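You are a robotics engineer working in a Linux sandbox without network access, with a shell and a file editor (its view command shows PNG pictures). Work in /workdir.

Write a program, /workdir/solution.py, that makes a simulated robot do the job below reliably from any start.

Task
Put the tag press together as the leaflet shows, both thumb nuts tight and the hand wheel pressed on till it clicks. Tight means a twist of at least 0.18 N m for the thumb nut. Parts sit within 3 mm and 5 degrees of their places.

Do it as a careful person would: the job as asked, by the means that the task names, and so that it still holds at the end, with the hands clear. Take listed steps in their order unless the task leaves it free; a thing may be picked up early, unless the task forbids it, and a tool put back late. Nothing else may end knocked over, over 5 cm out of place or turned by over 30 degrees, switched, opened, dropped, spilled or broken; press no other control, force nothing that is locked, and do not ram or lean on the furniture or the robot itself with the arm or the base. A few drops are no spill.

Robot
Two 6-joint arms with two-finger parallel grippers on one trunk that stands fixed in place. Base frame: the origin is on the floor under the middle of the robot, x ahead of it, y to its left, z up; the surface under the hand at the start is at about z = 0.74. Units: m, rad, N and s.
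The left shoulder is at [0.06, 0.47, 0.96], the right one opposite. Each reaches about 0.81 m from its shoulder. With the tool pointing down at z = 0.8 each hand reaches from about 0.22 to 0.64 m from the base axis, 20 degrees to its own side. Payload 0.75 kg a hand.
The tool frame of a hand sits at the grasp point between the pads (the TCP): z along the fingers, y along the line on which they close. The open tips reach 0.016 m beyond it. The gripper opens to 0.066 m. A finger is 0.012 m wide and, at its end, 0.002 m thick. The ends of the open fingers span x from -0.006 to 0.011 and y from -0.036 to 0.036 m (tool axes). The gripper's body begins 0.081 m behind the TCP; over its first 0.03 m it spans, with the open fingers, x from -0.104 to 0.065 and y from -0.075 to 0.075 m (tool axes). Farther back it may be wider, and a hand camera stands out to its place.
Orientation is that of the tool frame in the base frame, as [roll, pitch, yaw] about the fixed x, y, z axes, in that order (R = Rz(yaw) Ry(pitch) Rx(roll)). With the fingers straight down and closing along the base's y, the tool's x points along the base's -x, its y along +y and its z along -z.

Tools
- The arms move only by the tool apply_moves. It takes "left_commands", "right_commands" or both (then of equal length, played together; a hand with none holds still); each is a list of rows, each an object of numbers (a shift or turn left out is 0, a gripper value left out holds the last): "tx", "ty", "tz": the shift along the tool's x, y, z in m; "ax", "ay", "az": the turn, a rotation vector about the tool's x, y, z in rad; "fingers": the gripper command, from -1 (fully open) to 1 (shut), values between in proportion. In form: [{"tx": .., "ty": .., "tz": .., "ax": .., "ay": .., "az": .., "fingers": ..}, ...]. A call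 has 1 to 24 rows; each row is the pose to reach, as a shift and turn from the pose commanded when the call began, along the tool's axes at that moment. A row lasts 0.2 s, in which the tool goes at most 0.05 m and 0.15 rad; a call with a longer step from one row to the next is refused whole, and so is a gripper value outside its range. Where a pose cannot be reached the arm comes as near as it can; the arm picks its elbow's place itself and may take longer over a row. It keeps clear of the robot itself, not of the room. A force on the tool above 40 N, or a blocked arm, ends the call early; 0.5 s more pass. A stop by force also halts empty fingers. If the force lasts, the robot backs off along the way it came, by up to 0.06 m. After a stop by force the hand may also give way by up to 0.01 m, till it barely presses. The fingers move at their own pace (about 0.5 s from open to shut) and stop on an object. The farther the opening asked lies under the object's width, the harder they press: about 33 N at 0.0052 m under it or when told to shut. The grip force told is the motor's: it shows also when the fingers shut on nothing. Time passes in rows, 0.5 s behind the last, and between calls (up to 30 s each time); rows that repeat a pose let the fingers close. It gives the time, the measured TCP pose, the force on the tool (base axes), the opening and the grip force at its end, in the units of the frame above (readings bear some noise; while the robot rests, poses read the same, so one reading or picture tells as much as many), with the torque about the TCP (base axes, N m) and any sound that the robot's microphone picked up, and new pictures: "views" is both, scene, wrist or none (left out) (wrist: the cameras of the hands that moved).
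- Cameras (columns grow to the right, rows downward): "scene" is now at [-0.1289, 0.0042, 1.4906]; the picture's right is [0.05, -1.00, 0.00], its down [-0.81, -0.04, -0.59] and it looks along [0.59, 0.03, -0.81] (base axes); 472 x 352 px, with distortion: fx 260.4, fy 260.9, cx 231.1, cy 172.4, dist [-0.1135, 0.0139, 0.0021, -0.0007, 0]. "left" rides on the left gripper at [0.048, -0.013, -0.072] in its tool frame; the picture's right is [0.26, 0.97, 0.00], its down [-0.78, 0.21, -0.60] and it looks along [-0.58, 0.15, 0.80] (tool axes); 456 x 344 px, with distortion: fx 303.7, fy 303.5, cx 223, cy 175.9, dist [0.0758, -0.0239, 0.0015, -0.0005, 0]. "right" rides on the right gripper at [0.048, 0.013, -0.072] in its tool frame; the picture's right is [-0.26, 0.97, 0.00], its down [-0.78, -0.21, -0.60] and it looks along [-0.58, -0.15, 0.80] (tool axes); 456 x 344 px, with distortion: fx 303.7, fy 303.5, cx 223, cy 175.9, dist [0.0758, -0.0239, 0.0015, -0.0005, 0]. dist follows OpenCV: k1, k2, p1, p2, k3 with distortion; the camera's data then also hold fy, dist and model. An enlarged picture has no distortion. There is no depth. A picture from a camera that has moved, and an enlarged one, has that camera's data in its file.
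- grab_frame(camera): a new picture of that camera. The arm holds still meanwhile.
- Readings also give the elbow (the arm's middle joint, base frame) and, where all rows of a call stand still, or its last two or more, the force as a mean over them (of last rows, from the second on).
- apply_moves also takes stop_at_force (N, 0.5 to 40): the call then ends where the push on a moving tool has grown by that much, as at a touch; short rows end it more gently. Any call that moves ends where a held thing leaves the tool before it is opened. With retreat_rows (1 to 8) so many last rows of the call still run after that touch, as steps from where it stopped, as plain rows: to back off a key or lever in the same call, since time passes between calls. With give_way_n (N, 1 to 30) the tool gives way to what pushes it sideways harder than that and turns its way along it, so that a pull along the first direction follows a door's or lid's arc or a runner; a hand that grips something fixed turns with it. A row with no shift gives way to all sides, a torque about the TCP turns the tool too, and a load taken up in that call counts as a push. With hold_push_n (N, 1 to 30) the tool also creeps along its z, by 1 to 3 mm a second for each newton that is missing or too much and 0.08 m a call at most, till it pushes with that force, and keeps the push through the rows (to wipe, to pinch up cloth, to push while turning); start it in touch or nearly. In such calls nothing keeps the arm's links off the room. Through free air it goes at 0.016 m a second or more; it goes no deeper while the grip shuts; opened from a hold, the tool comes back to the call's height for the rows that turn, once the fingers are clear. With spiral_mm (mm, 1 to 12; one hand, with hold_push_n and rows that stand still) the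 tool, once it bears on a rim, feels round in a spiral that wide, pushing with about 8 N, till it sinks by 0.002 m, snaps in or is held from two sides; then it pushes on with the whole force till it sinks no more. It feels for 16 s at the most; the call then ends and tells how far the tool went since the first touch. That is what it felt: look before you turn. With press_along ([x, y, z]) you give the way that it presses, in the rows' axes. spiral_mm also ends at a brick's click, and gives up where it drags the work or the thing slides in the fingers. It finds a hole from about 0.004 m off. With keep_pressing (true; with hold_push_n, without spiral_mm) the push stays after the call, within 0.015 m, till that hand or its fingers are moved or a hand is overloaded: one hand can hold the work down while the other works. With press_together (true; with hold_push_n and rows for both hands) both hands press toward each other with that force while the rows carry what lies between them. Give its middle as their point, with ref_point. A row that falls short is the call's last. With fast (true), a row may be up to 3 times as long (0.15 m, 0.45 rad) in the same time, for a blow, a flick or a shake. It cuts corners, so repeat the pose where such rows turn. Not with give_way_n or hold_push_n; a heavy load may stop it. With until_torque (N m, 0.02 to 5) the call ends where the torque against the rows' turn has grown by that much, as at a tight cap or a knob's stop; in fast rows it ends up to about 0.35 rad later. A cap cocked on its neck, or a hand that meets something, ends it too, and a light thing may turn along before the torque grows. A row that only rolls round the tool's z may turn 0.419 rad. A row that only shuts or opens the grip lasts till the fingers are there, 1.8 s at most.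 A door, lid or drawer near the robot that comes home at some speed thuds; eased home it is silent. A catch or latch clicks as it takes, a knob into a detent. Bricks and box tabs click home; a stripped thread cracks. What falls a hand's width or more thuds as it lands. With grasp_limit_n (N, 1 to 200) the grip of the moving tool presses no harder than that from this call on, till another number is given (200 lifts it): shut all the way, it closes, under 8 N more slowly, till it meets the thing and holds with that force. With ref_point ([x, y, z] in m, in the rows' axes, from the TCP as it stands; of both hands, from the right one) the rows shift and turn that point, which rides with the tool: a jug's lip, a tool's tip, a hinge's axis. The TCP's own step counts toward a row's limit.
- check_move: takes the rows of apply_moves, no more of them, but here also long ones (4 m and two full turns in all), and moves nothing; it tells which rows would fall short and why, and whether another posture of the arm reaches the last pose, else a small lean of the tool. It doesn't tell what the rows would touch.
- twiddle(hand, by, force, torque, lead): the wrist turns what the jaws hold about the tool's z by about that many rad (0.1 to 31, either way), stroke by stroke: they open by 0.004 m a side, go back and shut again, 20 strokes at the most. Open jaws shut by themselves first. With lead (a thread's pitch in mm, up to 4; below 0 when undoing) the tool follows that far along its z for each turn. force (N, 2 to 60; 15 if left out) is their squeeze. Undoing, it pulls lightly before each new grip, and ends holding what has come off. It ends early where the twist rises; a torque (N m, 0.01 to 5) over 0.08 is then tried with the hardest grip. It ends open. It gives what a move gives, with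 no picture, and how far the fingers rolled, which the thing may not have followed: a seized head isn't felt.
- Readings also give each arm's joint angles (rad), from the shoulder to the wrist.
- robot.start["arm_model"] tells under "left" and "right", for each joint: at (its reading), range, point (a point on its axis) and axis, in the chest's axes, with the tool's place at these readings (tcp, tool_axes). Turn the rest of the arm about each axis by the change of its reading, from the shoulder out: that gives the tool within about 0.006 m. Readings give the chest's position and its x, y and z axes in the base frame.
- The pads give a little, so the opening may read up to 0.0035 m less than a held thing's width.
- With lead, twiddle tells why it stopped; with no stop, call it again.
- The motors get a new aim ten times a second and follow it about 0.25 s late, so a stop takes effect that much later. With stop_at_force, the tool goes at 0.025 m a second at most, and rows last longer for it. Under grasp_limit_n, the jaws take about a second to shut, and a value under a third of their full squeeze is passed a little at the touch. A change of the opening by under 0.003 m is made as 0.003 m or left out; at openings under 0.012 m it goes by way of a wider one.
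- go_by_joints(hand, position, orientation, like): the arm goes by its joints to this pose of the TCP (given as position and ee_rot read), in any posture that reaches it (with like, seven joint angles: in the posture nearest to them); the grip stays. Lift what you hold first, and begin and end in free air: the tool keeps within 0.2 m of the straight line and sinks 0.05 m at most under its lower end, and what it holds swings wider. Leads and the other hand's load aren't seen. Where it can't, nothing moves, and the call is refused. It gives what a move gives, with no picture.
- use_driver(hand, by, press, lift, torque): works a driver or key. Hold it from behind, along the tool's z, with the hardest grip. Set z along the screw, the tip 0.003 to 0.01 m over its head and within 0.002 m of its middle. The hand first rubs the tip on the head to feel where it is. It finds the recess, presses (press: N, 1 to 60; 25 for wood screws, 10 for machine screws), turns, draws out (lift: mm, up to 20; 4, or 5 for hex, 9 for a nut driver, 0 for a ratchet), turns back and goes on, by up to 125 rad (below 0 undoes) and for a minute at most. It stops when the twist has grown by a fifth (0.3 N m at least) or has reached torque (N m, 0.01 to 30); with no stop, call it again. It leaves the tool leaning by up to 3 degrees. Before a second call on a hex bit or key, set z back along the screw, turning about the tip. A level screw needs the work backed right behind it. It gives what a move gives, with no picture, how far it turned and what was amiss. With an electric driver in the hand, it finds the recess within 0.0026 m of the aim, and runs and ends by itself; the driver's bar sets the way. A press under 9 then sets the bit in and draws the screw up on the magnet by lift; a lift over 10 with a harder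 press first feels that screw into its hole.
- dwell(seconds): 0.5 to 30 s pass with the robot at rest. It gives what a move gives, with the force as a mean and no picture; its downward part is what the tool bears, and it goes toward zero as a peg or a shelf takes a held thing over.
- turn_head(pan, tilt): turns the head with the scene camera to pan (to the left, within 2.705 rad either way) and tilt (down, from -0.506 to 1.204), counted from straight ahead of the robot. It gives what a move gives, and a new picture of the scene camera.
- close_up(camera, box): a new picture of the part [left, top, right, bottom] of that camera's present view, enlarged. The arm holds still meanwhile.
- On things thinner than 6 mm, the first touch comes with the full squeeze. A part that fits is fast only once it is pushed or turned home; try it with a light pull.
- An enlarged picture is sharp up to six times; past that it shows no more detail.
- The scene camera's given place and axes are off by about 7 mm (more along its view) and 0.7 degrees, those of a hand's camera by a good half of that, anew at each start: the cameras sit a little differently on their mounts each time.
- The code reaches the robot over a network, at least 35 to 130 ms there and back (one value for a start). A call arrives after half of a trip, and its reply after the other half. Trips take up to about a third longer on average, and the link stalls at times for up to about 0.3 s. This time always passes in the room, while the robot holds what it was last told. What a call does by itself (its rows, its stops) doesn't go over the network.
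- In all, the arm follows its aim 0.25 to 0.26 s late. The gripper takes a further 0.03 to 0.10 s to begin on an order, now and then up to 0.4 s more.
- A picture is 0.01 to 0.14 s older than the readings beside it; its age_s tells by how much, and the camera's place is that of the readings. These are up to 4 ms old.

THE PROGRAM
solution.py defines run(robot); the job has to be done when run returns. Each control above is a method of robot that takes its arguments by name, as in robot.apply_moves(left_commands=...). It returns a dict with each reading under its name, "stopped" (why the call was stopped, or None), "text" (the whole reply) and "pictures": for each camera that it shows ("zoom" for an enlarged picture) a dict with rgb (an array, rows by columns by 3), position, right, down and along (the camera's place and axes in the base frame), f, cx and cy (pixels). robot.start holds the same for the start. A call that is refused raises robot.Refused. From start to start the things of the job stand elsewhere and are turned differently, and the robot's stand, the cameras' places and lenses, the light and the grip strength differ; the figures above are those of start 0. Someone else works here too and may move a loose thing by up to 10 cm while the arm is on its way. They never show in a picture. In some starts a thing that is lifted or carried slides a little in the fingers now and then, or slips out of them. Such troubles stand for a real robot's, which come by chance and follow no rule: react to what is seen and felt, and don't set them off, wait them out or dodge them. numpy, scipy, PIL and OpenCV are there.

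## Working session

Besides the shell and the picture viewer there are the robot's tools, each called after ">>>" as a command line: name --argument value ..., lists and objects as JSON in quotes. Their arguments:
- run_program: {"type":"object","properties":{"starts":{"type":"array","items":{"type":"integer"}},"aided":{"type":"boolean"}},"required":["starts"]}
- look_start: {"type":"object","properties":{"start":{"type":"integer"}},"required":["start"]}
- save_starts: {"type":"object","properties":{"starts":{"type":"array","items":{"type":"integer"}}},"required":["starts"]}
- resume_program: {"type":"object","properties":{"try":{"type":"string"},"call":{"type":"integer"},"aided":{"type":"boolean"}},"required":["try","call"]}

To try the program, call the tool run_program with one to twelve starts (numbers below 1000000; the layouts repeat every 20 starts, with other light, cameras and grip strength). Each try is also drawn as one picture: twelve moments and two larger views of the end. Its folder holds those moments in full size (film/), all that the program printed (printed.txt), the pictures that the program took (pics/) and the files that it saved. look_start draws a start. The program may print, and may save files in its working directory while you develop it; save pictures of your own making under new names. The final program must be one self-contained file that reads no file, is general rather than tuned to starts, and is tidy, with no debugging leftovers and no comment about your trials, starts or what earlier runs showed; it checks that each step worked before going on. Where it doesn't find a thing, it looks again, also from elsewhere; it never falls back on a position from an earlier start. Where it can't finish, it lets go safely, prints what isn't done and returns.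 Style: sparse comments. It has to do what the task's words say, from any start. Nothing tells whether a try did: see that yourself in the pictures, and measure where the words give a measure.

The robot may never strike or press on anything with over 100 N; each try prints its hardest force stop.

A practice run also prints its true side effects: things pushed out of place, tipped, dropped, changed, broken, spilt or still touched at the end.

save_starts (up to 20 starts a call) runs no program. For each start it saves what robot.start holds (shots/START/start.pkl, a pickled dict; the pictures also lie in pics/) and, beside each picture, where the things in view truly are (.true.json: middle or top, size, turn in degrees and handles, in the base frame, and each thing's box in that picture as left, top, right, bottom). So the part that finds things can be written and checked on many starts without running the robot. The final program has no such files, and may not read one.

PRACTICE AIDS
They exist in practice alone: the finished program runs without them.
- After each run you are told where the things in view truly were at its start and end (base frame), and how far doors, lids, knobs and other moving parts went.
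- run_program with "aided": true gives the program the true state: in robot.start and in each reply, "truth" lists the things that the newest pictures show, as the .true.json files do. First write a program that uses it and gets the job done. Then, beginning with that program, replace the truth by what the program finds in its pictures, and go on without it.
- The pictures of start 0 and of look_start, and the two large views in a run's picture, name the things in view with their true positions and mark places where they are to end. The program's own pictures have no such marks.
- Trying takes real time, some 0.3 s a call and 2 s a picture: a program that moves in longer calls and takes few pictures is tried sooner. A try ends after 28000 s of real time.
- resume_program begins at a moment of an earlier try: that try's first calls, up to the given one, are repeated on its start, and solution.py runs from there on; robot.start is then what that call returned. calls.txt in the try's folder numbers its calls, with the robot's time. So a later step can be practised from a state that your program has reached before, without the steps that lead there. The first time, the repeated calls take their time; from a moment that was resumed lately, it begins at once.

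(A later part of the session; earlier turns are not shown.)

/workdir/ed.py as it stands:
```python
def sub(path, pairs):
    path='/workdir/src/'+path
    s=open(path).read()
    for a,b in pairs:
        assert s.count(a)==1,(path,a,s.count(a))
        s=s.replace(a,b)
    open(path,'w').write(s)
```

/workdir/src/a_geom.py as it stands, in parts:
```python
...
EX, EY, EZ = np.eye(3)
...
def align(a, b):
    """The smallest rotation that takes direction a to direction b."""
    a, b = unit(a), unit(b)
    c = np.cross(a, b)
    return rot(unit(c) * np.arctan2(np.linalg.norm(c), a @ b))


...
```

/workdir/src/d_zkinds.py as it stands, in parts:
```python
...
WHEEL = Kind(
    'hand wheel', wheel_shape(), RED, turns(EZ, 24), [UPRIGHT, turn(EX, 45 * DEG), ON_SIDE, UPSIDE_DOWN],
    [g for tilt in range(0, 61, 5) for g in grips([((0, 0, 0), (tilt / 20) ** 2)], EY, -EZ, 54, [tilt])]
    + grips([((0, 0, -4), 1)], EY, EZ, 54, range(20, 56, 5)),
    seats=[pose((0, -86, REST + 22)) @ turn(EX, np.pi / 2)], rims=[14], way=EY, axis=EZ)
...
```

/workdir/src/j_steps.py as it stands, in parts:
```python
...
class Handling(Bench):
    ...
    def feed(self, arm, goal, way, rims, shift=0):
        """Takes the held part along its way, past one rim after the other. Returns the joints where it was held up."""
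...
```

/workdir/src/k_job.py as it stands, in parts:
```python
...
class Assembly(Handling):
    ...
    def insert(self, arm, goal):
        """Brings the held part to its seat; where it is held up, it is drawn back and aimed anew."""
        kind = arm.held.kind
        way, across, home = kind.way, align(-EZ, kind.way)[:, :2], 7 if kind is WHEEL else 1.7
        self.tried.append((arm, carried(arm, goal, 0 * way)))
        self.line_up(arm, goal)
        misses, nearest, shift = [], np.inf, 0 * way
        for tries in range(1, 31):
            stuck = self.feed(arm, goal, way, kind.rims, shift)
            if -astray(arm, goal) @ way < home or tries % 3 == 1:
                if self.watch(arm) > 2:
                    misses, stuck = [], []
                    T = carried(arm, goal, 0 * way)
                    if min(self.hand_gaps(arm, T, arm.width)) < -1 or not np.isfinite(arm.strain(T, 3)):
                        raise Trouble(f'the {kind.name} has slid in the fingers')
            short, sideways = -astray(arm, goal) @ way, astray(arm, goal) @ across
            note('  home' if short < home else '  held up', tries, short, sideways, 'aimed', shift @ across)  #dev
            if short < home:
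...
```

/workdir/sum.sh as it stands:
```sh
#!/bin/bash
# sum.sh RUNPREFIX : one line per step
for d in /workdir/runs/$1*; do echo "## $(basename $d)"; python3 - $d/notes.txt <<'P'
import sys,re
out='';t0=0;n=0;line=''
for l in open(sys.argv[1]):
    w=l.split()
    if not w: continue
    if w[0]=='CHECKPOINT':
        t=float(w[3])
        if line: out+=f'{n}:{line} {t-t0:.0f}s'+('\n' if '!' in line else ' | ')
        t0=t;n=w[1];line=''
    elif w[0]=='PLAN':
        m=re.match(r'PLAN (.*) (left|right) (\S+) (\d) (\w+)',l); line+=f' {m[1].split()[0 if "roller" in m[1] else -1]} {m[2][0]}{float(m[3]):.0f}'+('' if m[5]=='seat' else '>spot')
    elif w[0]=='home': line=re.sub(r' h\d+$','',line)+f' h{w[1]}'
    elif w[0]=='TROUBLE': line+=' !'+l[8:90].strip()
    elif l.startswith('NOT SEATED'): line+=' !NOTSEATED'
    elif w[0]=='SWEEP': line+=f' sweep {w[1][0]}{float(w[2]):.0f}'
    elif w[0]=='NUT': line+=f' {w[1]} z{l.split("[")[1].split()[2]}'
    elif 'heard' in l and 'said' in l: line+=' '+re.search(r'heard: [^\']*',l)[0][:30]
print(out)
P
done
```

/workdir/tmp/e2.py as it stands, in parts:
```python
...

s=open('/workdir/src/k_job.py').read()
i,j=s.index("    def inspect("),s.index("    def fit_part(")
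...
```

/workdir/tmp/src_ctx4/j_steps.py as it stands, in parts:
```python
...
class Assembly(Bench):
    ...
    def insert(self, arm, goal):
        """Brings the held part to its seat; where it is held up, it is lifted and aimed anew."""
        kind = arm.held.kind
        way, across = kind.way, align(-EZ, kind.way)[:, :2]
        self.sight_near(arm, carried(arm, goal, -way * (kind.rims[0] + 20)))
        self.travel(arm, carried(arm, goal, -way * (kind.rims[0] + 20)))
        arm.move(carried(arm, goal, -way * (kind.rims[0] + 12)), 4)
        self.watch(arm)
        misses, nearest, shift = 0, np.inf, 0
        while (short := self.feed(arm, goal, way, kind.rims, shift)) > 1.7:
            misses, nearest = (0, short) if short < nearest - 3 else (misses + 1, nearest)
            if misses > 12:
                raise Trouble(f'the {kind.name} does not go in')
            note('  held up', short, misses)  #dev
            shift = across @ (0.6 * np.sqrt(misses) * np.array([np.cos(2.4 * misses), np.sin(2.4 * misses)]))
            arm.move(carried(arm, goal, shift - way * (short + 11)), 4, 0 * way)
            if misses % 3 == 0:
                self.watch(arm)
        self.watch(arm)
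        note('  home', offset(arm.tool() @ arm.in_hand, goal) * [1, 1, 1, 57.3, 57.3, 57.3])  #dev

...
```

```bash
cd /workdir && sed -n 627,702p runs/048_start46/notes.txt | cut -c1-200 | grep -v "^travel" | tail -42; cat src/f_arm.py
```

```text
  [s208_nut] 0.54 190 [ 0.1 -0.4 -0.1  0.  -0.  -0.6] [ 0.9  0.6  2.1 -0.4 -0.  -0.5]
  [s209_nut] 0.57 190 [-0.2  0.1 -0.  -0.  -0.  -0.1] [ 0.5 -0.2 -0.1  0.   0.1 -0.1]
stroke 119.71 120.18 [-0.56 -0.64  0.43  0.16 -0.46  0.11] [-7.2  -9.51  2.98] [ 0.2  -0.25  0.17] 26.50 1239.50
  [s210_nut] 0.56 191 [-0.2 -0.8  0.   0.  -0.   0.7] [0.9 0.1 3.4 0.4 0.3 0.8]
  [s211_nut] 0.59 188 [ 0.1 -0.1  0.   0.  -0.  -0.6] [-1.3 -0.9 -1.7 -0.1 -0.2 -1. ]
stroke 119.35 120.14 [-0.69 -0.03  0.53  0.15 -0.17  0.03] [ -7.63 -10.22   1.87] [ 0.33 -0.1   0.14] 26.00 1256.20
  [s212_nut] 0.56 192 [ 0.  -0.4  0.2  0.  -0.  -0.4] [ 2.6  1.7  4.5 -0.8  0.3  0.2]
  [s213_nut] 0.58 189 [-0.1  0.1 -0.1  0.  -0.   0.8] [-0.9 -1.1 -0.7  0.8 -0.1  0.4]
stroke 118.94 120.37 [-1.08 -1.49  0.77  0.27 -0.51  0.53] [ -7.26 -10.31   2.37] [ 0.31 -0.18  0.13] 26.80 1273.30
  [s214_nut] 0.57 189 [-0.1 -1.9 -0.1  0.  -0.  -0.3] [-1.3  0.   2.7 -0.2  0.  -0.1]
stroke 118.47 119.70 [-0.65 -1.42  0.22  0.29 -0.11  0.27] [ -7.92 -10.14   2.37] [ 0.29 -0.18  0.15] 26.00 1290.10
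  [s215_nut] 0.58 190 [-0.2 -1.5  0.   0.  -0.  -2.1] [ 0.   1.5  4.4 -1.5  0.3 -1.2]
  [s216_nut] 0.55 189 [-0.2  0.1  0.   0.  -0.  -0.2] [-1.4  0.   0.4  0.1 -0.1 -0.5]
stroke 118.09 117.65 [-0.58 -0.01  0.32  0.01 -0.45 -0.01] [-7.78 -9.62  4.76] [0.45 0.01 0.11] 25.70 1310.00
  [s217_nut] 0.56 190 [ 0.1 -0.2  0.   0.  -0.   0.6] [-1.3  0.4  3.3 -0.  -0.1  0.2]
  [s218_nut] 0.58 190 [-0.2 -0.2 -0.1  0.  -0.  -0.4] [ 0.6 -0.2  0.8 -0.2  0.1 -0.7]
stroke 117.62 120.20 [-0.66  0.56  0.51  0.22 -0.58 -0.14] [-4.92 -5.99  8.57] [0.08 0.15 0.13] 26.80 1330.70
  [s219_nut] 0.57 190 [ 0.2 -0.   0.   0.  -0.  -0.3] [ 1.1  1.2  1.7 -0.5  0.1 -0.1]
stroke 117.21 119.68 [-0.29 -0.41  0.37  0.15 -0.34 -0.  ] [ -8.69 -11.06   5.18] [ 0.2  -0.03  0.14] 26.50 1346.60
  [s220_nut] 0.57 188 [-0.5 -0.3  0.1  0.  -0.  -0.6] [-3.6  1.   2.8 -0.6 -0.2 -0.5]
  [s221_nut] 0.55 190 [-0.1  0.5  0.1  0.  -0.   0. ] [ 0.2 -0.9 -0.5  0.4 -0.2 -0. ]
stroke 116.97 119.39 [-1.56  0.14  1.25 -0.09 -0.22  0.06] [ -8.1  -10.15   4.09] [ 0.27 -0.03  0.13] 25.70 1366.40
  [s222_nut] 0.57 189 [ 0.3 -0.6 -0.1  0.  -0.  -0.1] [-2.6  0.8  5.4 -0.5  0.1 -0.3]
  [s223_nut] 0.54 189 [-0.   1.  -0.1  0.  -0.   0.8] [-0.1  0.5 -2.5  0.6 -0.1  0.3]
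stroke 116.31 120.77 [-1.29 -0.97  1.43  0.29 -0.3  -0.13] [ -8.83 -10.86   7.66] [0.26 0.04 0.12] 26.80 1386.60
  [s224_nut] 0.51 189 [-0.  -0.2 -0.2  0.  -0.   1.4] [-3.9  2.7  4.   0.2 -0.1  0.9]
  [s225_nut] 0.56 188 [-0.2 -0.5 -0.   0.  -0.   0.7] [-1.5 -1.6 -0.7  0.9 -0.1  0.2]
stroke 115.78 122.09 [-1.2   0.17  1.49  0.04 -0.58 -0.23] [-6.14 -8.24  6.88] [ 0.22 -0.03  0.15] 26.00 1406.00
  [s226_nut] 0.50 190 [ 0.4 -0.4 -0.1  0.  -0.  -2. ] [-0.9  2.9  3.6 -1.6  0.2 -1.6]
  [s227_nut] 0.52 190 [-0.1 -0.3 -0.1  0.  -0.  -0.3] [-0.1 -0.7 -0.3 -0.4  0.  -0.3]
  said right ['stopped in row 10 (right hand): the torque grew by the amount asked; the commanded pose is now the measured one']
stroke 115.54 39.22 [-0.18  0.09 -0.1   1.45 -0.06  0.98] [-2.53 -1.45  0.12] [-0.09 -0.14 -0.19] 25.70 1420.90
  said right ['stopped in row 3 (right hand): the torque grew by the amount asked; the commanded pose is now the measured one']
stroke 115.54 4.90 [ 0.02 -0.17  0.09 -2.26 -0.13 -2.89] [5.42 2.01 4.45] [-0.28  0.11  0.19] 25.70 1423.20
  [s228_sight] 0.17 322 [ 1.3 -7.3 -2.2  1.8 -0.1 -0.7]
  lying 0.58 0.61 [-0.5  -0.61  0.4  -0.46  0.28  0.4 ]
  [s229_locate] 0.58 177 [ 2.1  1.4 -1.1  0.4 -0.3  4.4]
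NUT True [ 20.06 -54.61 114.48   0.24  -0.43  47.95]
CHECKPOINT 747 t 1426.70 cpu 132.43 12:26:54
===== a thumb nut is not in its place
PLAN thumb nut right 3.50 1 seat [-20.  43. 123.] grip [  1.44   0.39  13.88 168.77  22.22 -45.22] tool [  33.14 -272.08   21.26  -84.97  128.09   22.66]
track 0.42 1319 [  1.87 -11.78  -0.    -0.    -0.    -4.59]


# ---------------------------------------------------------------- the arms

class Trouble(Exception):
    """A step went wrong in a way that another try may mend."""


class Slipped(Trouble):
    """A held part has left the fingers."""


class Arm:
    """One arm. Poses are true ones in the frame's axes; joint angles are those of the readings."""
    # joint offsets, base, camera mount, sag of shoulder, elbow and wrist
    UNCERTAIN = np.r_[np.array([1, 1, 1, 2, 2, 3]) * DEG, 10, 10, 10, np.array([0.4, 0.4, 0.8]) * DEG,
                      5, 5, 5, np.full(3, 0.5 * DEG), np.full(4, 0.5 * DEG)]
    # how far the joints hang below their command, and how far friction holds them back either way
    SAG = np.array([0, 0.5, 0.3, 0, 0, 0]) * DEG
    PLAY = np.array([[-0.24, -0.8, -0.4, -0.04, -0.12, -0.28], [0.24, 0.42, 0.28, 0.04, 0.12, 0.28]]) * DEG
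    STIFFNESS = np.array([72, 140, 133, 36, 36, 18])
    TRUNK, TRUNK_RADIUS = np.array([-35, 0, -230]), 184

    def __init__(self, robot, name):
        start = robot.start
        self.robot, self.name = robot, name
        self.side = 1 if name == 'left' else -1
        chest = pose(1000 * np.array(start['chest position']), np.array(start['chest axes']).T)
        self.chain = Chain(start['arm_model'][name], chest)
        self.read(start)
        self.aim, self.play_range, self.fingers = self.q, self.PLAY.copy(), -1.0
        self.lens = View(start['pictures'][name])
        self.told_mount = inv(self.reading) @ self.lens.told
        self.mount, self.origin, self.nudge = self.told_mount, np.eye(4), np.eye(4)
        self.errors, self.sightings = np.zeros(len(self.UNCERTAIN)), []
        self.other = self.held = self.grip = self.in_hand = None
        self._hands, self.busy, self.heard = {}, False, ''
        self.home = self.chain.inverse(pose((270, 420 * self.side, 1000), DOWN))[0]

    def read(self, reply):
        get = lambda key: np.array(reply[f'{self.name}_{key}'], float)
        self.reading = pose(1000 * get('position'), Rotation.from_euler('xyz', get('ee_rot')).as_matrix())
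        q, joints = self.chain.inverse(self.reading)[0], get('joint angles')[Chain.JOINTS]
        self.q = q if np.abs(q - joints).max() < 0.02 else joints
        self.width, self.moment, self.reply = 1000 * float(get('width')), get('moment'), reply
        steady = f'{self.name}_mean force' in reply and not reply['stopped']
        self.force = get('mean force' if steady else 'ft_force')

    # calibration

    def bent(self, q, errors):
        _, points, axes = self.chain.frames(q)
        lever = np.cross(points[5] - points, -EZ)
        sag = (lever * axes).sum(1)[1:5] / [500, 300, 100, 100]
        return errors[:6] + np.r_[0, errors[18:] * sag, 0]

    def base(self, errors):
        return pose(self.chain.shoulder) @ screw(errors[6:12]) @ pose(-self.chain.shoulder)

    def model(self, q, errors):
        """The camera's pose in the robot's base frame."""
        return self.base(errors) @ self.chain.forward(q + self.bent(q, errors)) @ self.told_mount @ screw(errors[12:18])

    def camera(self, q=None):
        return self.origin @ self.nudge @ self.model(self.q if q is None else q, self.errors)

    def tool(self, q=None):
        return self.camera(q) @ inv(self.mount)

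    def rough_joints(self, T):
        """Joint angles for one tool pose or many, sag left out, and the reach left over."""
        e = self.errors
        q, spare = self.chain.inverse(inv(self.origin @ self.nudge @ self.base(e)) @ T @ self.mount
                                      @ inv(self.told_mount @ screw(e[12:18])))
        q = q - e[:6]
        return q, np.minimum(spare, 2.5 * (self.chain.limits[1, 1] - q[..., 1]) / DEG)

    def joints(self, T):
        q = self.rough_joints(T)[0]
        return q + self.errors[:6] - self.bent(q + self.errors[:6] - self.bent(q, self.errors), self.errors)

    def strain(self, T, give=0):
        """How awkward it is to hold the tool so, or up to give mm nearer: 0 is easy, infinite is out of reach."""
        q, spare = self.rough_joints(T)
        spare = spare + give
        room = np.minimum(q - self.chain.limits[:, 0], self.chain.limits[:, 1] - q)[..., [0, 3, 4, 5]].min(-1) / DEG
        bend, roll = q[..., 4] / DEG, np.abs(q[..., 3]) / DEG
        margins = np.array([(spare - 4) / 30, (room - 6) / 20, (bend - 12) / 25, (self.trunk_gap(T) + give) / 30])
        return np.where((margins > 0).all(0) & (roll < 125), 3 * (np.maximum(1 - margins, 0) ** 2).sum(0), np.inf)

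    def trunk_gap(self, T):
        """How far the hand stays from the space round the robot's own trunk."""
        rows = (inv(self.origin @ pose(self.chain.shoulder + self.TRUNK)) @ T)[..., [0, 2], :]
        beyond = np.maximum(rows[..., :3] @ self.hand(FULL_OPENING)[1].points.T + rows[..., 3:], 0)
        return np.linalg.norm(beyond, axis=-2).min(-1) - self.TRUNK_RADIUS

    def within_reach(self, T):
        """The pose, drawn toward the shoulder if it lies too far out."""
        for _ in range(12):
            spare = self.rough_joints(T)[1]
            if spare > 3:
                break
            inward = apply(self.origin, self.chain.shoulder) - apply(T, self.chain.wrist)
            T = pose(unit(inward * [1, 1, 0]) * (4 - spare) / 2) @ T
        return T

    def calibrate(self, camera, info):
        """Takes in the camera's measured pose; info is in the camera's axes."""
        camera, floor = inv(self.origin) @ camera, np.linalg.inv(spread(0.25, 0.12))
        weight = np.linalg.cholesky(np.linalg.inv(np.linalg.inv(info + spread(30, 10)) + floor)).T
        self.sightings = [s for s in self.sightings if np.abs(s[0] - self.q).max() > 3 * DEG][-15:]
        self.sightings.append((self.q, inv(camera), weight))

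        def misfit(x):
            return np.concatenate([w @ twist(back @ self.model(q, x * self.UNCERTAIN))
                                   for q, back, w in self.sightings] + [x])

        x = self.errors / self.UNCERTAIN
        for _ in range(2 if len(self.sightings) < 4 else 1):
            r = misfit(x)
            J = np.array([misfit(x + d) - r for d in 1e-3 * np.eye(len(x))]).T / 1e-3
            x = x - np.linalg.lstsq(J, r, rcond=None)[0]
        self.errors = x * self.UNCERTAIN
        model = self.model(self.q, self.errors)
        rest = np.linalg.solve(info + spread(0.4, 0.15), info @ twist(inv(model) @ camera))
        self.nudge = model @ screw(rest) @ inv(model)

    def hand(self, width=None):
        """The fingers' shape, the palm's shape, and points on both."""
        width = round(self.width if width is None else width)
        if width not in self._hands:
            fingers, palm = finger_solids(width), palm_solids(self.told_mount[:3, 3])
            self._hands[width] = (Shape(fingers), Shape(palm), surface_points(fingers, 4), surface_points(palm, 10))
        return self._hands[width]

    def bulk(self):
        """Points on the hand and on what it holds, in the tool's axes."""
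        held = [apply(self.in_hand, self.held.kind.points)] if self.held else []
        return np.vstack([self.hand()[2][::3], self.hand()[3]] + held)

    # moving

    def tension(self):
        """How far the motors' aims lead the joints, going by the force that they report."""
        _, points, axes = self.chain.frames(self.q)
        torque = np.r_[np.cross(axes[:3], points[4] - points[:3]) @ self.force / 1000, axes[3:] @ self.moment]
        return -torque / self.STIFFNESS * [1, 1, 1, 0.3, 1, 1]

    def rebase(self, reply):
        """Reckons the aim anew, after the robot has changed it."""
        self.read(reply)
        self.aim = self.q + self.tension()

    def play(self, aims, free=False, **options):
        """Sends joint aims, one row each, and lets the arm settle. Returns why the call was stopped, if it was."""
        aims, start = list(aims) + [aims[-1]] * 2, self.aim
        for end in range((len(aims) - 1) % 24 + 1, len(aims) + 1, 24):
            back, rows = inv(self.chain.forward(self.aim - self.SAG)), []
            for aim in aims[max(end - 24, 0):end]:
                x = twist(back @ self.chain.forward(aim - self.SAG)) * [0.001, 0.001, 0.001, 1, 1, 1]
                rows.append(dict(zip(('tx', 'ty', 'tz', 'ax', 'ay', 'az', 'fingers'), map(float, [*x, self.fingers]))))
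            self.read(self.robot.apply_moves(**{f'{self.name}_commands': rows}, **options))
            self.heard += ''.join(line for line in self.reply['text'].splitlines() if line.startswith('heard'))
            if said(self): note('  said', self.name, said(self))  #dev
            self.aim = aims[end - 1]
            if self.reply['stopped']:
                self.rebase(self.reply)
                self.other.rebase(self.reply)
                return self.reply['stopped']
        trust = min(0.4 + 2 * np.abs(self.aim - start)[:5].max(), 1) * np.repeat([1, free], 3)
        self.aim = self.aim + trust * (self.q + self.tension() - self.aim)
        return None

    def rows_along(self, aims, pace):
        """Fills in aims on the way, at most pace mm a row. A pace over 50 makes fast rows."""
        rows, last, most = [], self.aim, np.array([46, 0.142]) * (3 if pace > 50 else 1)
        for aim in aims:
            x = twist(inv(self.chain.forward(last)) @ self.chain.forward(aim))
            n = int(max(np.linalg.norm(x[:3]) / pace, np.abs(aim - last).max() / (0.03 + pace / 300))) + 1
            while True:
                part = [last + (aim - last) * k / n for k in range(n + 1)]
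                T = [self.chain.forward(q - self.SAG) for q in part]
                steps = np.array([twist(inv(a) @ b) for a, b in zip(T, T[1:])]).reshape(n, 2, 3)
                if (np.linalg.norm(steps, axis=2) < most).all():
                    break
                n += 1
            rows += part[1:]
            last = aim
        return rows

    def wind_up(self, force, point):
        """How far the aims must lead the joints for a point in the hand to push with this force."""
        T, points, axes = self.chain.frames(self.q)
        return np.cross(axes, apply(T, point) - points) @ (force @ self.origin[:3, :3]) / 1000 / self.STIFFNESS

    def aims_for(self, path, force=None):
        """Aims for a path of joint angles, each joint led by what its friction and the force take."""
        lead, last, aims = np.clip(self.aim - self.q, *self.play_range), self.q, []
        load = 0 if force is None else self.wind_up(force, self.in_hand[:3, 3] if self.held else PAD)
        for q in path:
            moves = np.abs(q - last) > 0.08 * DEG
            lead, last = np.where(moves, np.where(q < last, *self.play_range), lead), np.where(moves, q, last)
            aims.append(q + lead + load)
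        return aims

    def line(self, A, B, step=12.0):
        """Joint angles along the straight way from tool pose A to B."""
        x = twist(inv(A) @ B)
        n = int(max(np.linalg.norm(x[:3]) / step, np.linalg.norm(x[3:]) / 0.08)) + 1
        return [self.joints(self.within_reach(A @ screw(x * (k + 1) / n))) for k in range(n)]

    def run(self, path, pace, force=None):
        """Follows a path of joint angles. Without a force it lies in free air, and teaches the joints' friction."""
        last = path[-1] - ([self.q] + path)[-2]
        stopped = self.play(self.rows_along(self.aims_for(path, force), pace), force is None, fast=pace > 50)
        if self.has_lost_hold():
            raise Slipped(f'the {self.held.kind.name} slipped out of the fingers')
        if stopped:
            raise Trouble(f'the {self.name} arm was stopped: {stopped}')
        if force is None:
            felt = np.clip(self.tension(), 2 * self.PLAY[0], 2 * self.PLAY[1])
            self.play_range += 0.2 * (np.outer(SIDES, last) > 0.5 * DEG) * (felt - self.play_range)

    def has_lost_hold(self):
        return self.held is not None and self.width < self.grip.width - 8

    def trail(self, force):
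        """How far the tool has to trail its command to push with this force."""
        command = self.chain.forward(self.q + self.wind_up(force, PAD))
        return np.linalg.norm((command - self.chain.forward(self.q))[:3, 3])

    def push(self, poses, force):
        """Pushes on what the hand touches, and meanwhile takes it through these poses, slid along with the push."""
        way, lead = unit(force), self.wind_up(force, PAD) + self.play_range.mean(0)
        slide = pose(way * ((self.tool() - poses[-1])[:3, 3] @ way))
        return self.play(self.rows_along([self.joints(self.within_reach(slide @ T)) + lead for T in poses], 20))

    def move(self, T, pace=13.0, force=None):
        self.run(self.line(self.tool(), T), pace, force)

    def wipe(self, T, force):
        """Goes to a pose while bearing down with this force."""
        rows = [self.aim] * 4 + self.rows_along([self.aim + q - self.q for q in self.line(self.tool(), T)], 6)
        self.play(rows, hold_push_n=force, press_along=(-T[2, :3]).tolist())
        self.rebase(self.reply)

    def ease(self):
        """Stops pushing."""
        self.play(self.rows_along([self.q + self.play_range.mean(0)], 10))

    def set_opening(self, width):
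        self.fingers = float(np.clip(1 - 2 * width / FULL_OPENING, -1, 1))

    def open_to(self, width):
        self.set_opening(width)
        self.play([self.aim])

    def look(self):
        return View(self.robot.grab_frame(camera=self.name)['pictures'][self.name])
```

```bash
cd /workdir && python3 - <<'EOF'
from ed import sub
sub('k_job.py',[("""        way, across, home = kind.way, align(-EZ, kind.way)[:, :2], 7 if kind is WHEEL else 1.7
""","""        way, across = kind.way, align(-EZ, kind.way)[:, :2]
"""),("""            stuck = self.feed(arm, goal, way, kind.rims, shift)
""","""            home = 7 if kind is WHEEL else min(1.4 + 0.3 * tries, 3, kind.rims[-1] - 1)
            stuck = self.feed(arm, goal, way, kind.rims, shift)
""")])
EOF
./build.sh final; python3 lint.py; ./build.sh; ls runs/048_start46 | grep -v "^s[0-9]\|^r[0-9]\|^ckpt" ; cat runs/048_start46/printed.txt
```

```text
unused ['_']
undefined []
local recognise {'free'}
2093 lines
calls.txt
film
film.png
notes.txt
pics
printed.txt
solution.py
Trying again: the brass block does not go in
The press is assembled.
```

>>> run_program --starts '[41,44,48,49,50,51,52,54]'

```text
start 41: the program ran to its end; ended at 1239 s after 630 calls; force stops 0; side effects: none; picture: runs/049_start41/film.png
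truly, at the start (base frame, m): forked bearing middle [0.366, 0.05, 0.772], turned 28.0 degrees; brass pressure block middle [0.474, -0.292, 0.755], turned 138.0 degrees; forked bearing middle [0.344, 0.156, 0.772], turned 51.0 degrees; brass pressure block middle [0.384, -0.317, 0.755], turned -168.0 degrees; black roller middle [0.415, 0.115, 0.76], turned 0.0 degrees; steel roller middle [0.475, 0.104, 0.76], turned 1.0 degrees; press bed plate middle [0.54, 0.122, 0.76], turned 0.0 degrees; press bridge middle [0.538, -0.22, 0.76], turned -90.0 degrees; thumb nut middle [0.317, -0.298, 0.754], turned 127.0 degrees; thumb nut middle [0.325, -0.232, 0.754], turned 172.0 degrees; hand wheel middle [0.317, -0.108, 0.76], turned -110.0 degrees; tag press frame middle [0.45, -0.06, 0.807], turned -90.0 degrees; tag press board middle [0.44, -0.06, 0.748], turned -90.0 degrees; tag press leaflet middle [0.702, -0.049, 0.873], turned -90.0 degrees
truly, at the end (base frame, m): forked bearing middle [0.449, -0.102, 0.796], turned -91.0 degrees; forked bearing middle [0.451, -0.015, 0.796], turned -91.0 degrees; brass pressure block middle [0.451, -0.015, 0.835], turned 89.0 degrees; black roller middle [0.45, -0.058, 0.785], turned -1.0 degrees; steel roller middle [0.449, -0.068, 0.821], turned -2.0 degrees; press bed plate middle [0.45, -0.058, 0.803], turned 89.0 degrees; press bridge middle [0.448, -0.059, 0.85], turned -91.0 degrees; thumb nut middle [0.43, -0.015, 0.862], turned -25.0 degrees; thumb nut middle [0.468, -0.102, 0.862], turned 151.0 degrees; hand wheel middle [0.447, -0.136, 0.821], turned 178.0 degrees; tea towel middle [0.643, 0.377, 0.762], its own corners [[0.779, 0.391, 0.741], [0.659, 0.439, 0.741], [0.516, 0.293, 0.741], [0.623, 0.43, 0.77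]], 20% lying open
The press is assembled.

start 44: the program ran to its end; ended at 1514 s after 797 calls; force stops 0; side effects: none; picture: runs/049_start44/film.png
truly, at the start (base frame, m): forked bearing middle [0.349, 0.288, 0.772], turned 71.0 degrees; brass pressure block middle [0.522, -0.224, 0.755], turned -96.0 degrees; forked bearing middle [0.349, 0.131, 0.772], turned 94.0 degrees; brass pressure block middle [0.399, -0.225, 0.755], turned 161.0 degrees; black roller middle [0.415, 0.215, 0.76], turned 0.0 degrees; steel roller middle [0.475, 0.204, 0.76], turned 1.0 degrees; press bed plate middle [0.54, 0.222, 0.76], turned 0.0 degrees; press bridge middle [0.538, -0.12, 0.76], turned -90.0 degrees; thumb nut middle [0.464, -0.16, 0.754], turned -47.0 degrees; thumb nut middle [0.385, -0.132, 0.754], turned -127.0 degrees; hand wheel middle [0.315, 0.033, 0.76], turned 44.0 degrees; tag press frame middle [0.45, 0.04, 0.807], turned -90.0 degrees; tag press board middle [0.44, 0.04, 0.748], turned -90.0 degrees
truly, at the end (base frame, m): forked bearing middle [0.452, -0.006, 0.796], turned -89.0 degrees; forked bearing middle [0.449, 0.081, 0.796], turned -88.0 degrees; brass pressure block middle [0.449, 0.081, 0.835], turned -88.0 degrees; black roller middle [0.451, 0.037, 0.785], turned -178.0 degrees; steel roller middle [0.451, 0.028, 0.821], turned 1.0 degrees; press bed plate middle [0.452, 0.037, 0.803], turned 92.0 degrees; press bridge middle [0.45, 0.037, 0.85], turned -88.0 degrees; thumb nut middle [0.472, -0.005, 0.862], turned -120.0 degrees; thumb nut middle [0.429, 0.08, 0.862], turned -43.0 degrees; hand wheel middle [0.452, -0.04, 0.821], turned 1.0 degrees
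Trying again: the thumb nut is not where it was seen
The press is assembled.

start 48: the program ran to its end; ended at 1251 s after 660 calls; force stops 0; side effects: none; picture: runs/049_start48/film.png
truly, at the start (base frame, m): forked bearing middle [0.333, 0.159, 0.772], turned -175.0 degrees; brass pressure block middle [0.321, 0.038, 0.755], turned 50.0 degrees; forked bearing middle [0.337, 0.208, 0.772], turned 59.0 degrees; brass pressure block middle [0.367, -0.13, 0.755], turned -55.0 degrees; black roller middle [0.415, 0.265, 0.76], turned 0.0 degrees; steel roller middle [0.475, 0.254, 0.76], turned 1.0 degrees; press bed plate middle [0.54, 0.272, 0.76], turned 0.0 degrees; press bridge middle [0.538, -0.07, 0.76], turned -90.0 degrees; thumb nut middle [0.376, -0.052, 0.754], turned 143.0 degrees; thumb nut middle [0.443, -0.027, 0.754], turned 69.0 degrees; hand wheel middle [0.483, -0.211, 0.757], turned 142.0 degrees; tag press frame middle [0.45, 0.09, 0.807], turned -90.0 degrees; tag press board middle [0.44, 0.09, 0.748], turned -90.0 degrees; tag press leaflet middle [0.728, 0.074, 0.873], turned -83.0 degrees
truly, at the end (base frame, m): forked bearing middle [0.45, 0.047, 0.796], turned -90.0 degrees; brass pressure block middle [0.45, 0.133, 0.835], turned -90.0 degrees; forked bearing middle [0.45, 0.133, 0.796], turned -90.0 degrees; brass pressure block middle [0.45, 0.047, 0.835], turned 90.0 degrees; black roller middle [0.45, 0.09, 0.785], turned 0.0 degrees; steel roller middle [0.45, 0.081, 0.821], turned 160.0 degrees; press bed plate middle [0.45, 0.09, 0.803], turned 90.0 degrees; press bridge middle [0.45, 0.09, 0.85], turned -90.0 degrees; thumb nut middle [0.43, 0.133, 0.862], turned 124.0 degrees; thumb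 nut middle [0.47, 0.047, 0.862], turned -8.0 degrees; hand wheel middle [0.45, 0.013, 0.821], turned 180.0 degrees; tag press frame middle [0.45, 0.09, 0.807], turned -90.0 degrees
The press is assembled.

start 49: the program ran to its end; ended at 1474 s after 736 calls; force stops 0; side effects: none; picture: runs/049_start49/film.png
truly, at the start (base frame, m): forked bearing middle [0.345, 0.165, 0.772], turned -90.0 degrees; brass pressure block middle [0.467, -0.238, 0.755], turned 84.0 degrees; forked bearing middle [0.359, 0.238, 0.772], turned -143.0 degrees; brass pressure block middle [0.305, -0.187, 0.755], turned 0.0 degrees; black roller middle [0.415, 0.215, 0.76], turned 0.0 degrees; steel roller middle [0.475, 0.205, 0.76], turned 1.0 degrees; press bed plate middle [0.54, 0.222, 0.76], turned 0.0 degrees; press bridge middle [0.538, -0.12, 0.76], turned -90.0 degrees; thumb nut middle [0.319, -0.092, 0.754], turned 10.0 degrees; thumb nut middle [0.326, -0.024, 0.754], turned -76.0 degrees; hand wheel middle [0.431, -0.118, 0.76], turned 159.0 degrees; tag press frame middle [0.45, 0.04, 0.807], turned -90.0 degrees; tag press board middle [0.44, 0.04, 0.748], turned -90.0 degrees; tea towel middle [0.643, 0.477, 0.762], its own corners [[0.779, 0.491, 0.741], [0.659, 0.539, 0.741], [0.516, 0.393, 0.741], [0.623, 0.531, 0.77]], 20% lying open
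truly, at the end (base frame, m): forked bearing middle [0.454, 0.077, 0.796], turned 88.0 degrees; brass pressure block middle [0.451, -0.009, 0.835], turned -92.0 degrees; forked bearing middle [0.451, -0.009, 0.796], turned 88.0 degrees; brass pressure block middle [0.454, 0.077, 0.835], turned -92.0 degrees; black roller middle [0.453, 0.035, 0.785], turned -2.0 degrees; steel roller middle [0.452, 0.025, 0.821], turned -1.0 degrees; press bed plate middle [0.452, 0.034, 0.803], turned 88.0 degrees; press bridge middle [0.452, 0.034, 0.85], turned -92.0 degrees; thumb nut middle [0.471, -0.01, 0.862], turned 79.0 degrees; thumb nut middle [0.434, 0.078, 0.862], turned -118.0 degrees; hand wheel middle [0.451, -0.043, 0.821], turned -2.0 degrees
Trying again: the hand wheel is not where it was seen
The press is assembled.

start 50: the program ran to its end; ended at 1358 s after 698 calls; force stops 0; side effects: none; picture: runs/049_start50/film.png
truly, at the start (base frame, m): forked bearing middle [0.332, 0.185, 0.772], turned 167.0 degrees; brass pressure block middle [0.306, -0.198, 0.755], turned 1.0 degrees; forked bearing middle [0.345, 0.225, 0.772], turned -90.0 degrees; brass pressure block middle [0.313, 0.086, 0.755], turned 167.0 degrees; black roller middle [0.415, 0.215, 0.76], turned 0.0 degrees; steel roller middle [0.475, 0.204, 0.76], turned 1.0 degrees; press bed plate middle [0.54, 0.222, 0.76], turned 0.0 degrees; press bridge middle [0.538, -0.12, 0.76], turned -90.0 degrees; thumb nut middle [0.371, -0.088, 0.754], turned 144.0 degrees; thumb nut middle [0.467, -0.167, 0.754], turned 163.0 degrees; hand wheel middle [0.391, -0.206, 0.76], turned -57.0 degrees; tag press frame middle [0.45, 0.04, 0.807], turned -90.0 degrees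; tag press board middle [0.44, 0.04, 0.748], turned -90.0 degrees; tea towel middle [0.643, 0.477, 0.762], its own corners [[0.779, 0.491, 0.741], [0.659, 0.539, 0.741], [0.516, 0.393, 0.741], [0.623, 0.53, 0.77]], 20% lying open; tag press leaflet middle [0.716, 0.018, 0.873], turned -91.0 degrees
truly, at the end (base frame, m): forked bearing middle [0.452, 0.081, 0.796], turned 90.0 degrees; brass pressure block middle [0.451, -0.006, 0.835], turned 90.0 degrees; forked bearing middle [0.452, -0.006, 0.796], turned 90.0 degrees; brass pressure block middle [0.452, 0.081, 0.835], turned 90.0 degrees; black roller middle [0.452, 0.037, 0.785], turned 0.0 degrees; steel roller middle [0.452, 0.028, 0.821], turned 0.0 degrees; press bed plate middle [0.453, 0.037, 0.803], turned 90.0 degrees; press bridge middle [0.453, 0.037, 0.85], turned -90.0 degrees; thumb nut middle [0.471, -0.006, 0.862], turned -178.0 degrees; thumb nut middle [0.432, 0.081, 0.862], turned -108.0 degrees; hand wheel middle [0.452, -0.04, 0.821], turned 180.0 degrees; tea towel middle [0.643, 0.477, 0.762], its own corners [[0.779, 0.491, 0.741], [0.659, 0.539, 0.741], [0.516, 0.393, 0.741], [0.623, 0.53, 0.77]], 20% lying open
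The press is assembled.

start 51: the program ran to its end; ended at 2000 s after 969 calls; force stops 0; side effects: none; picture: runs/049_start51/film.png
truly, at the start (base frame, m): forked bearing middle [0.357, 0.156, 0.772], turned 149.0 degrees; brass pressure block middle [0.315, -0.036, 0.755], turned -46.0 degrees; forked bearing middle [0.339, 0.268, 0.772], turned -119.0 degrees; brass pressure block middle [0.307, 0.18, 0.755], turned -9.0 degrees; black roller middle [0.415, 0.215, 0.76], turned -1.0 degrees; steel roller middle [0.475, 0.204, 0.76], turned 1.0 degrees; press bed plate middle [0.54, 0.222, 0.76], turned 0.0 degrees; press bridge middle [0.538, -0.12, 0.76], turned -90.0 degrees; thumb nut middle [0.341, -0.096, 0.754], turned -146.0 degrees; thumb nut middle [0.423, -0.094, 0.754], turned 25.0 degrees; hand wheel middle [0.337, -0.238, 0.76], turned 120.0 degrees; tag press frame middle [0.45, 0.04, 0.807], turned -90.0 degrees; tag press board middle [0.44, 0.04, 0.748], turned -90.0 degrees; tag press leaflet middle [0.735, 0.047, 0.873], turned -83.0 degrees; tea towel middle [0.643, 0.477, 0.762], its own corners [[0.779, 0.491, 0.741], [0.659, 0.539, 0.741], [0.516, 0.393, 0.741], [0.623, 0.53, 0.77]], 20% lying open
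truly, at the end (base frame, m): forked bearing middle [0.453, 0.081, 0.796], turned -90.0 degrees; brass pressure block middle [0.454, 0.081, 0.835], turned 90.0 degrees; forked bearing middle [0.453, -0.005, 0.796], turned 90.0 degrees; brass pressure block middle [0.453, -0.005, 0.835], turned -90.0 degrees; black roller middle [0.454, 0.038, 0.785], turned 0.0 degrees; steel roller middle [0.453, 0.028, 0.821], turned -1.0 degrees; press bed plate middle [0.454, 0.038, 0.803], turned 90.0 degrees; press bridge middle [0.453, 0.039, 0.85], turned -90.0 degrees; thumb nut middle [0.473, -0.005, 0.862], turned 51.0 degrees; thumb nut middle [0.433, 0.081, 0.862], turned -80.0 degrees; hand wheel middle [0.452, -0.039, 0.821], turned 179.0 degrees; tea towel middle [0.643, 0.477, 0.762], its own corners [[0.779, 0.491, 0.741], [0.659, 0.539, 0.741], [0.516, 0.393, 0.741], [0.623, 0.53, 0.77]], 20% lying open
Trying again: the bridge slipped out of the fingers
Trying again: the bridge is not where it was seen
Trying again: the bridge lies where no hand gets at it
Trying again: the fingers missed the bridge
Trying again: the bridge lies where no hand gets at it
Trying again: the bridge had to be drawn clear first
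Trying again: the bridge is not where it was seen
Trying again: the bridge is not where it was seen
Trying again: the fingers missed the bridge
The press is assembled.

start 52: the program ran to its end; ended at 1387 s after 741 calls; force stops 0; side effects: none; picture: runs/049_start52/film.png
truly, at the start (base frame, m): forked bearing middle [0.361, 0.171, 0.772], turned -37.0 degrees; brass pressure block middle [0.329, 0.047, 0.755], turned 63.0 degrees; forked bearing middle [0.337, 0.241, 0.772], turned 109.0 degrees; brass pressure block middle [0.309, -0.089, 0.755], turned 58.0 degrees; black roller middle [0.415, 0.215, 0.76], turned -1.0 degrees; steel roller middle [0.475, 0.204, 0.76], turned 1.0 degrees; press bed plate middle [0.54, 0.222, 0.76], turned 0.0 degrees; press bridge middle [0.538, -0.12, 0.76], turned -90.0 degrees; thumb nut middle [0.531, -0.208, 0.754], turned 39.0 degrees; thumb nut middle [0.387, -0.096, 0.754], turned -28.0 degrees; hand wheel middle [0.412, -0.161, 0.76], turned -172.0 degrees; tag press frame middle [0.45, 0.04, 0.807], turned -90.0 degrees; tag press board middle [0.44, 0.04, 0.748], turned -90.0 degrees; tag press leaflet middle [0.715, 0.04, 0.873], turned -89.0 degrees
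truly, at the end (base frame, m): forked bearing middle [0.45, -0.004, 0.796], turned 90.0 degrees; brass pressure block middle [0.45, 0.083, 0.835], turned -91.0 degrees; forked bearing middle [0.451, 0.083, 0.796], turned 89.0 degrees; brass pressure block middle [0.449, -0.003, 0.835], turned -90.0 degrees; black roller middle [0.45, 0.039, 0.785], turned -1.0 degrees; steel roller middle [0.45, 0.03, 0.821], turned 0.0 degrees; press bed plate middle [0.449, 0.04, 0.803], turned 89.0 degrees; press bridge middle [0.45, 0.039, 0.85], turned -90.0 degrees; thumb nut middle [0.469, -0.004, 0.862], turned 87.0 degrees; thumb nut middle [0.43, 0.083, 0.862], turned 12.0 degrees; hand wheel middle [0.45, -0.038, 0.821], turned 0.0 degrees
Trying again: the hand wheel is not where it was seen
The press is assembled.

start 54: the program ran to its end; ended at 1313 s after 706 calls; force stops 0; side effects: none; picture: runs/049_start54/film.png
truly, at the start (base frame, m): forked bearing middle [0.362, 0.072, 0.772], turned -58.0 degrees; brass pressure block middle [0.296, -0.224, 0.755], turned 107.0 degrees; forked bearing middle [0.345, 0.125, 0.772], turned -90.0 degrees; brass pressure block middle [0.466, -0.182, 0.755], turned 114.0 degrees; black roller middle [0.415, 0.115, 0.76], turned 0.0 degrees; steel roller middle [0.475, 0.104, 0.76], turned 1.0 degrees; press bed plate middle [0.54, 0.122, 0.76], turned 0.0 degrees; press bridge middle [0.538, -0.22, 0.76], turned -90.0 degrees; thumb nut middle [0.343, -0.308, 0.754], turned -168.0 degrees; thumb nut middle [0.312, -0.122, 0.754], turned -89.0 degrees; hand wheel middle [0.411, -0.311, 0.76], turned 6.0 degrees; tag press frame middle [0.45, -0.06, 0.807], turned -90.0 degrees; tag press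 board middle [0.44, -0.06, 0.748], turned -90.0 degrees; tag press leaflet middle [0.713, -0.071, 0.873], turned -94.0 degrees
truly, at the end (base frame, m): forked bearing middle [0.445, -0.099, 0.796], turned -93.0 degrees; brass pressure block middle [0.45, -0.013, 0.835], turned -93.0 degrees; forked bearing middle [0.45, -0.013, 0.796], turned 87.0 degrees; black roller middle [0.448, -0.056, 0.785], turned -3.0 degrees; steel roller middle [0.447, -0.066, 0.821], turned -3.0 degrees; press bed plate middle [0.448, -0.056, 0.803], turned 87.0 degrees; press bridge middle [0.447, -0.056, 0.85], turned -93.0 degrees; thumb nut middle [0.465, -0.1, 0.862], turned 148.0 degrees; thumb nut middle [0.43, -0.012, 0.862], turned -62.0 degrees; hand wheel middle [0.443, -0.133, 0.821], turned 177.0 degrees; tea towel middle [0.643, 0.377, 0.762], its own corners [[0.779, 0.391, 0.741], [0.659, 0.439, 0.741], [0.515, 0.292, 0.741], [0.623, 0.43, 0.77]], 20% lying open
Trying again: the brass block slipped out of the fingers
Trying again: the thumb nut is not where it was seen
The press is assembled.
```

```bash
cd /workdir && ./sum.sh 049
```

```text
## 049_start41
9: bearing l4 h1 110s | 59: bearing r4 h1 93s | 110: black l6>spot 60s | 133: black r3 h1 56s | 168: plate l9 plate l14 h1 65s | 205: steel l4 h1 56s | 237: block r4 h1 55s | 267: block r5 h1 62s | 302: bridge r5 h1 61s | 333: nut r3 h1 44s | 362: sweep r300 True z115.34 183s | 427: nut r3 h1 51s | 459: sweep r180 True z116.08 240s | 579: wheel r2 h1 heard: snap 73s | 
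## 049_start44
9: bearing l3 h1 98s | 57: bearing l4 h2 72s | 101: black l3 h1 70s | 139: plate l8 h1 60s | 173: steel l3 h7 105s | 236: block r5 h3 103s | 289: block r7>spot 52s | 313: block l4 h1 66s | 351: bridge r6 h1 58s | 384: nut r3 h1 47s | 415: sweep r120 True z114.74 395s | 615: nut r4 !the thumb nut is not where it was seen 18s
629: nut r4 h1 42s | 656: sweep l300 True z114.58 212s | 743: wheel r2 h1 heard: snap 86s | 
## 049_start48
9: bearing l3 h1 98s | 57: bearing l3 h1 57s | 93: black l4 h1 62s | 128: plate l7 h1 60s | 162: steel l3 h5 84s | 215: block l4 h1 66s | 253: block r7 h1 83s | 301: bridge r8 h1 52s | 331: nut l3 h1 51s | 362: sweep l300 True z115.17 193s | 425: nut r4 h1 42s | 453: sweep l150 True z115.45 304s | 610: wheel r3 h1 heard: snap 70s | 
## 049_start49
9: bearing l3 h2 122s | 66: bearing l4 h2 72s | 109: black l4 h1 74s | 147: plate l8 h1 63s | 181: steel l3 h5 92s | 233: block r5 h1 88s | 278: block r7>spot 44s | 300: block l4 h1 63s | 334: bridge r6 h1 58s | 365: nut l2 h1 47s | 394: sweep l300 True z115.38 212s | 472: nut r3 h1 50s | 503: sweep r120 True z114.7 345s | 665: wheel r2 !the hand wheel is not where it was seen 22s
679: wheel r2 h2 heard: snap 92s | 
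## 049_start50
9: bearing l3 h1 113s | 64: bearing l3 h1 !NOTSEATED 66s
104: bearing r4 44s | 123: black l4 h1 71s | 161: plate l7 h1 65s | 195: steel l3 h1 51s | 225: block l4 h1 59s | 257: block r5 h1 57s | 291: bridge r6 h1 60s | 323: nut r3 h2 50s | 355: sweep l120 True z115.12 358s | 539: nut r4 h1 54s | 570: sweep l300 True z114.8 198s | 645: wheel r2 h1 heard: snap 83s | 
## 049_start51
9: bearing l3 h2 115s | 65: bearing l4 h1 62s | 103: black l3 h1 67s | 138: plate l8 h2 76s | 180: steel l3 h4 73s | 224: block l4 h1 63s | 256: block l5 h1 54s | 288: bridge r6 !the bridge slipped out of the fingers 74s
325: bridge l44 !the bridge is not where it was seen 29s
337: bridge r101 !the bridge lies where no hand gets at it 39s
349: bridge r110 bridge l17 !the fingers missed the bridge 54s
375: bridge r102 !the bridge lies where no hand gets at it 39s
387: bridge r108 bridge l18 bridge r8 !the bridge had to be drawn clear first 88s
419: bridge l6 !the bridge is not where it was seen 32s
431: bridge l44 !the bridge is not where it was seen 29s
443: bridge l10 bridge l8 !the fingers missed the bridge 75s
471: bridge l6 h2 72s | 507: nut r3 h4 84s | 552: sweep r120 True z115.06 376s | 744: nut r4 nut r5 h14 200s | 843: sweep l300 True z116.5 190s | 917: wheel r3 wheel r3 h1 heard: snap 79s | 
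## 049_start52
9: bearing l3 h1 101s | 57: bearing l3 h2 77s | 102: black l4 h1 64s | 137: plate l8 h1 59s | 171: steel l3 h4 71s | 215: block l4 h1 58s | 249: block r5 h2 112s | 309: bridge r6 h1 56s | 340: nut r3 h3 62s | 379: sweep l90 True z115.1 350s | 570: nut r4 h1 46s | 600: sweep l300 True z115.17 188s | 666: wheel r3 !the hand wheel is not where it was seen 23s
681: wheel r3 h2 heard: snap 92s | 
## 049_start54
9: bearing r3 h1 97s | 58: bearing l4 h1 87s | 108: black l6>spot 63s | 131: black r3 h2 66s | 173: plate l10 h1 63s | 209: steel l4 h1 53s | 239: block r4 !the brass block slipped out of the fingers 35s
260: block r5 h1 60s | 293: block r5 h1 51s | 326: bridge r5 h1 56s | 356: nut r3 !the thumb nut is not where it was seen 27s
372: nut r3 h2 50s | 406: sweep r300 True z115.15 190s | 481: nut r3 h1 43s | 509: sweep r180 True z115.88 263s | 654: wheel r2 h1 heard: snap 80s | 
```

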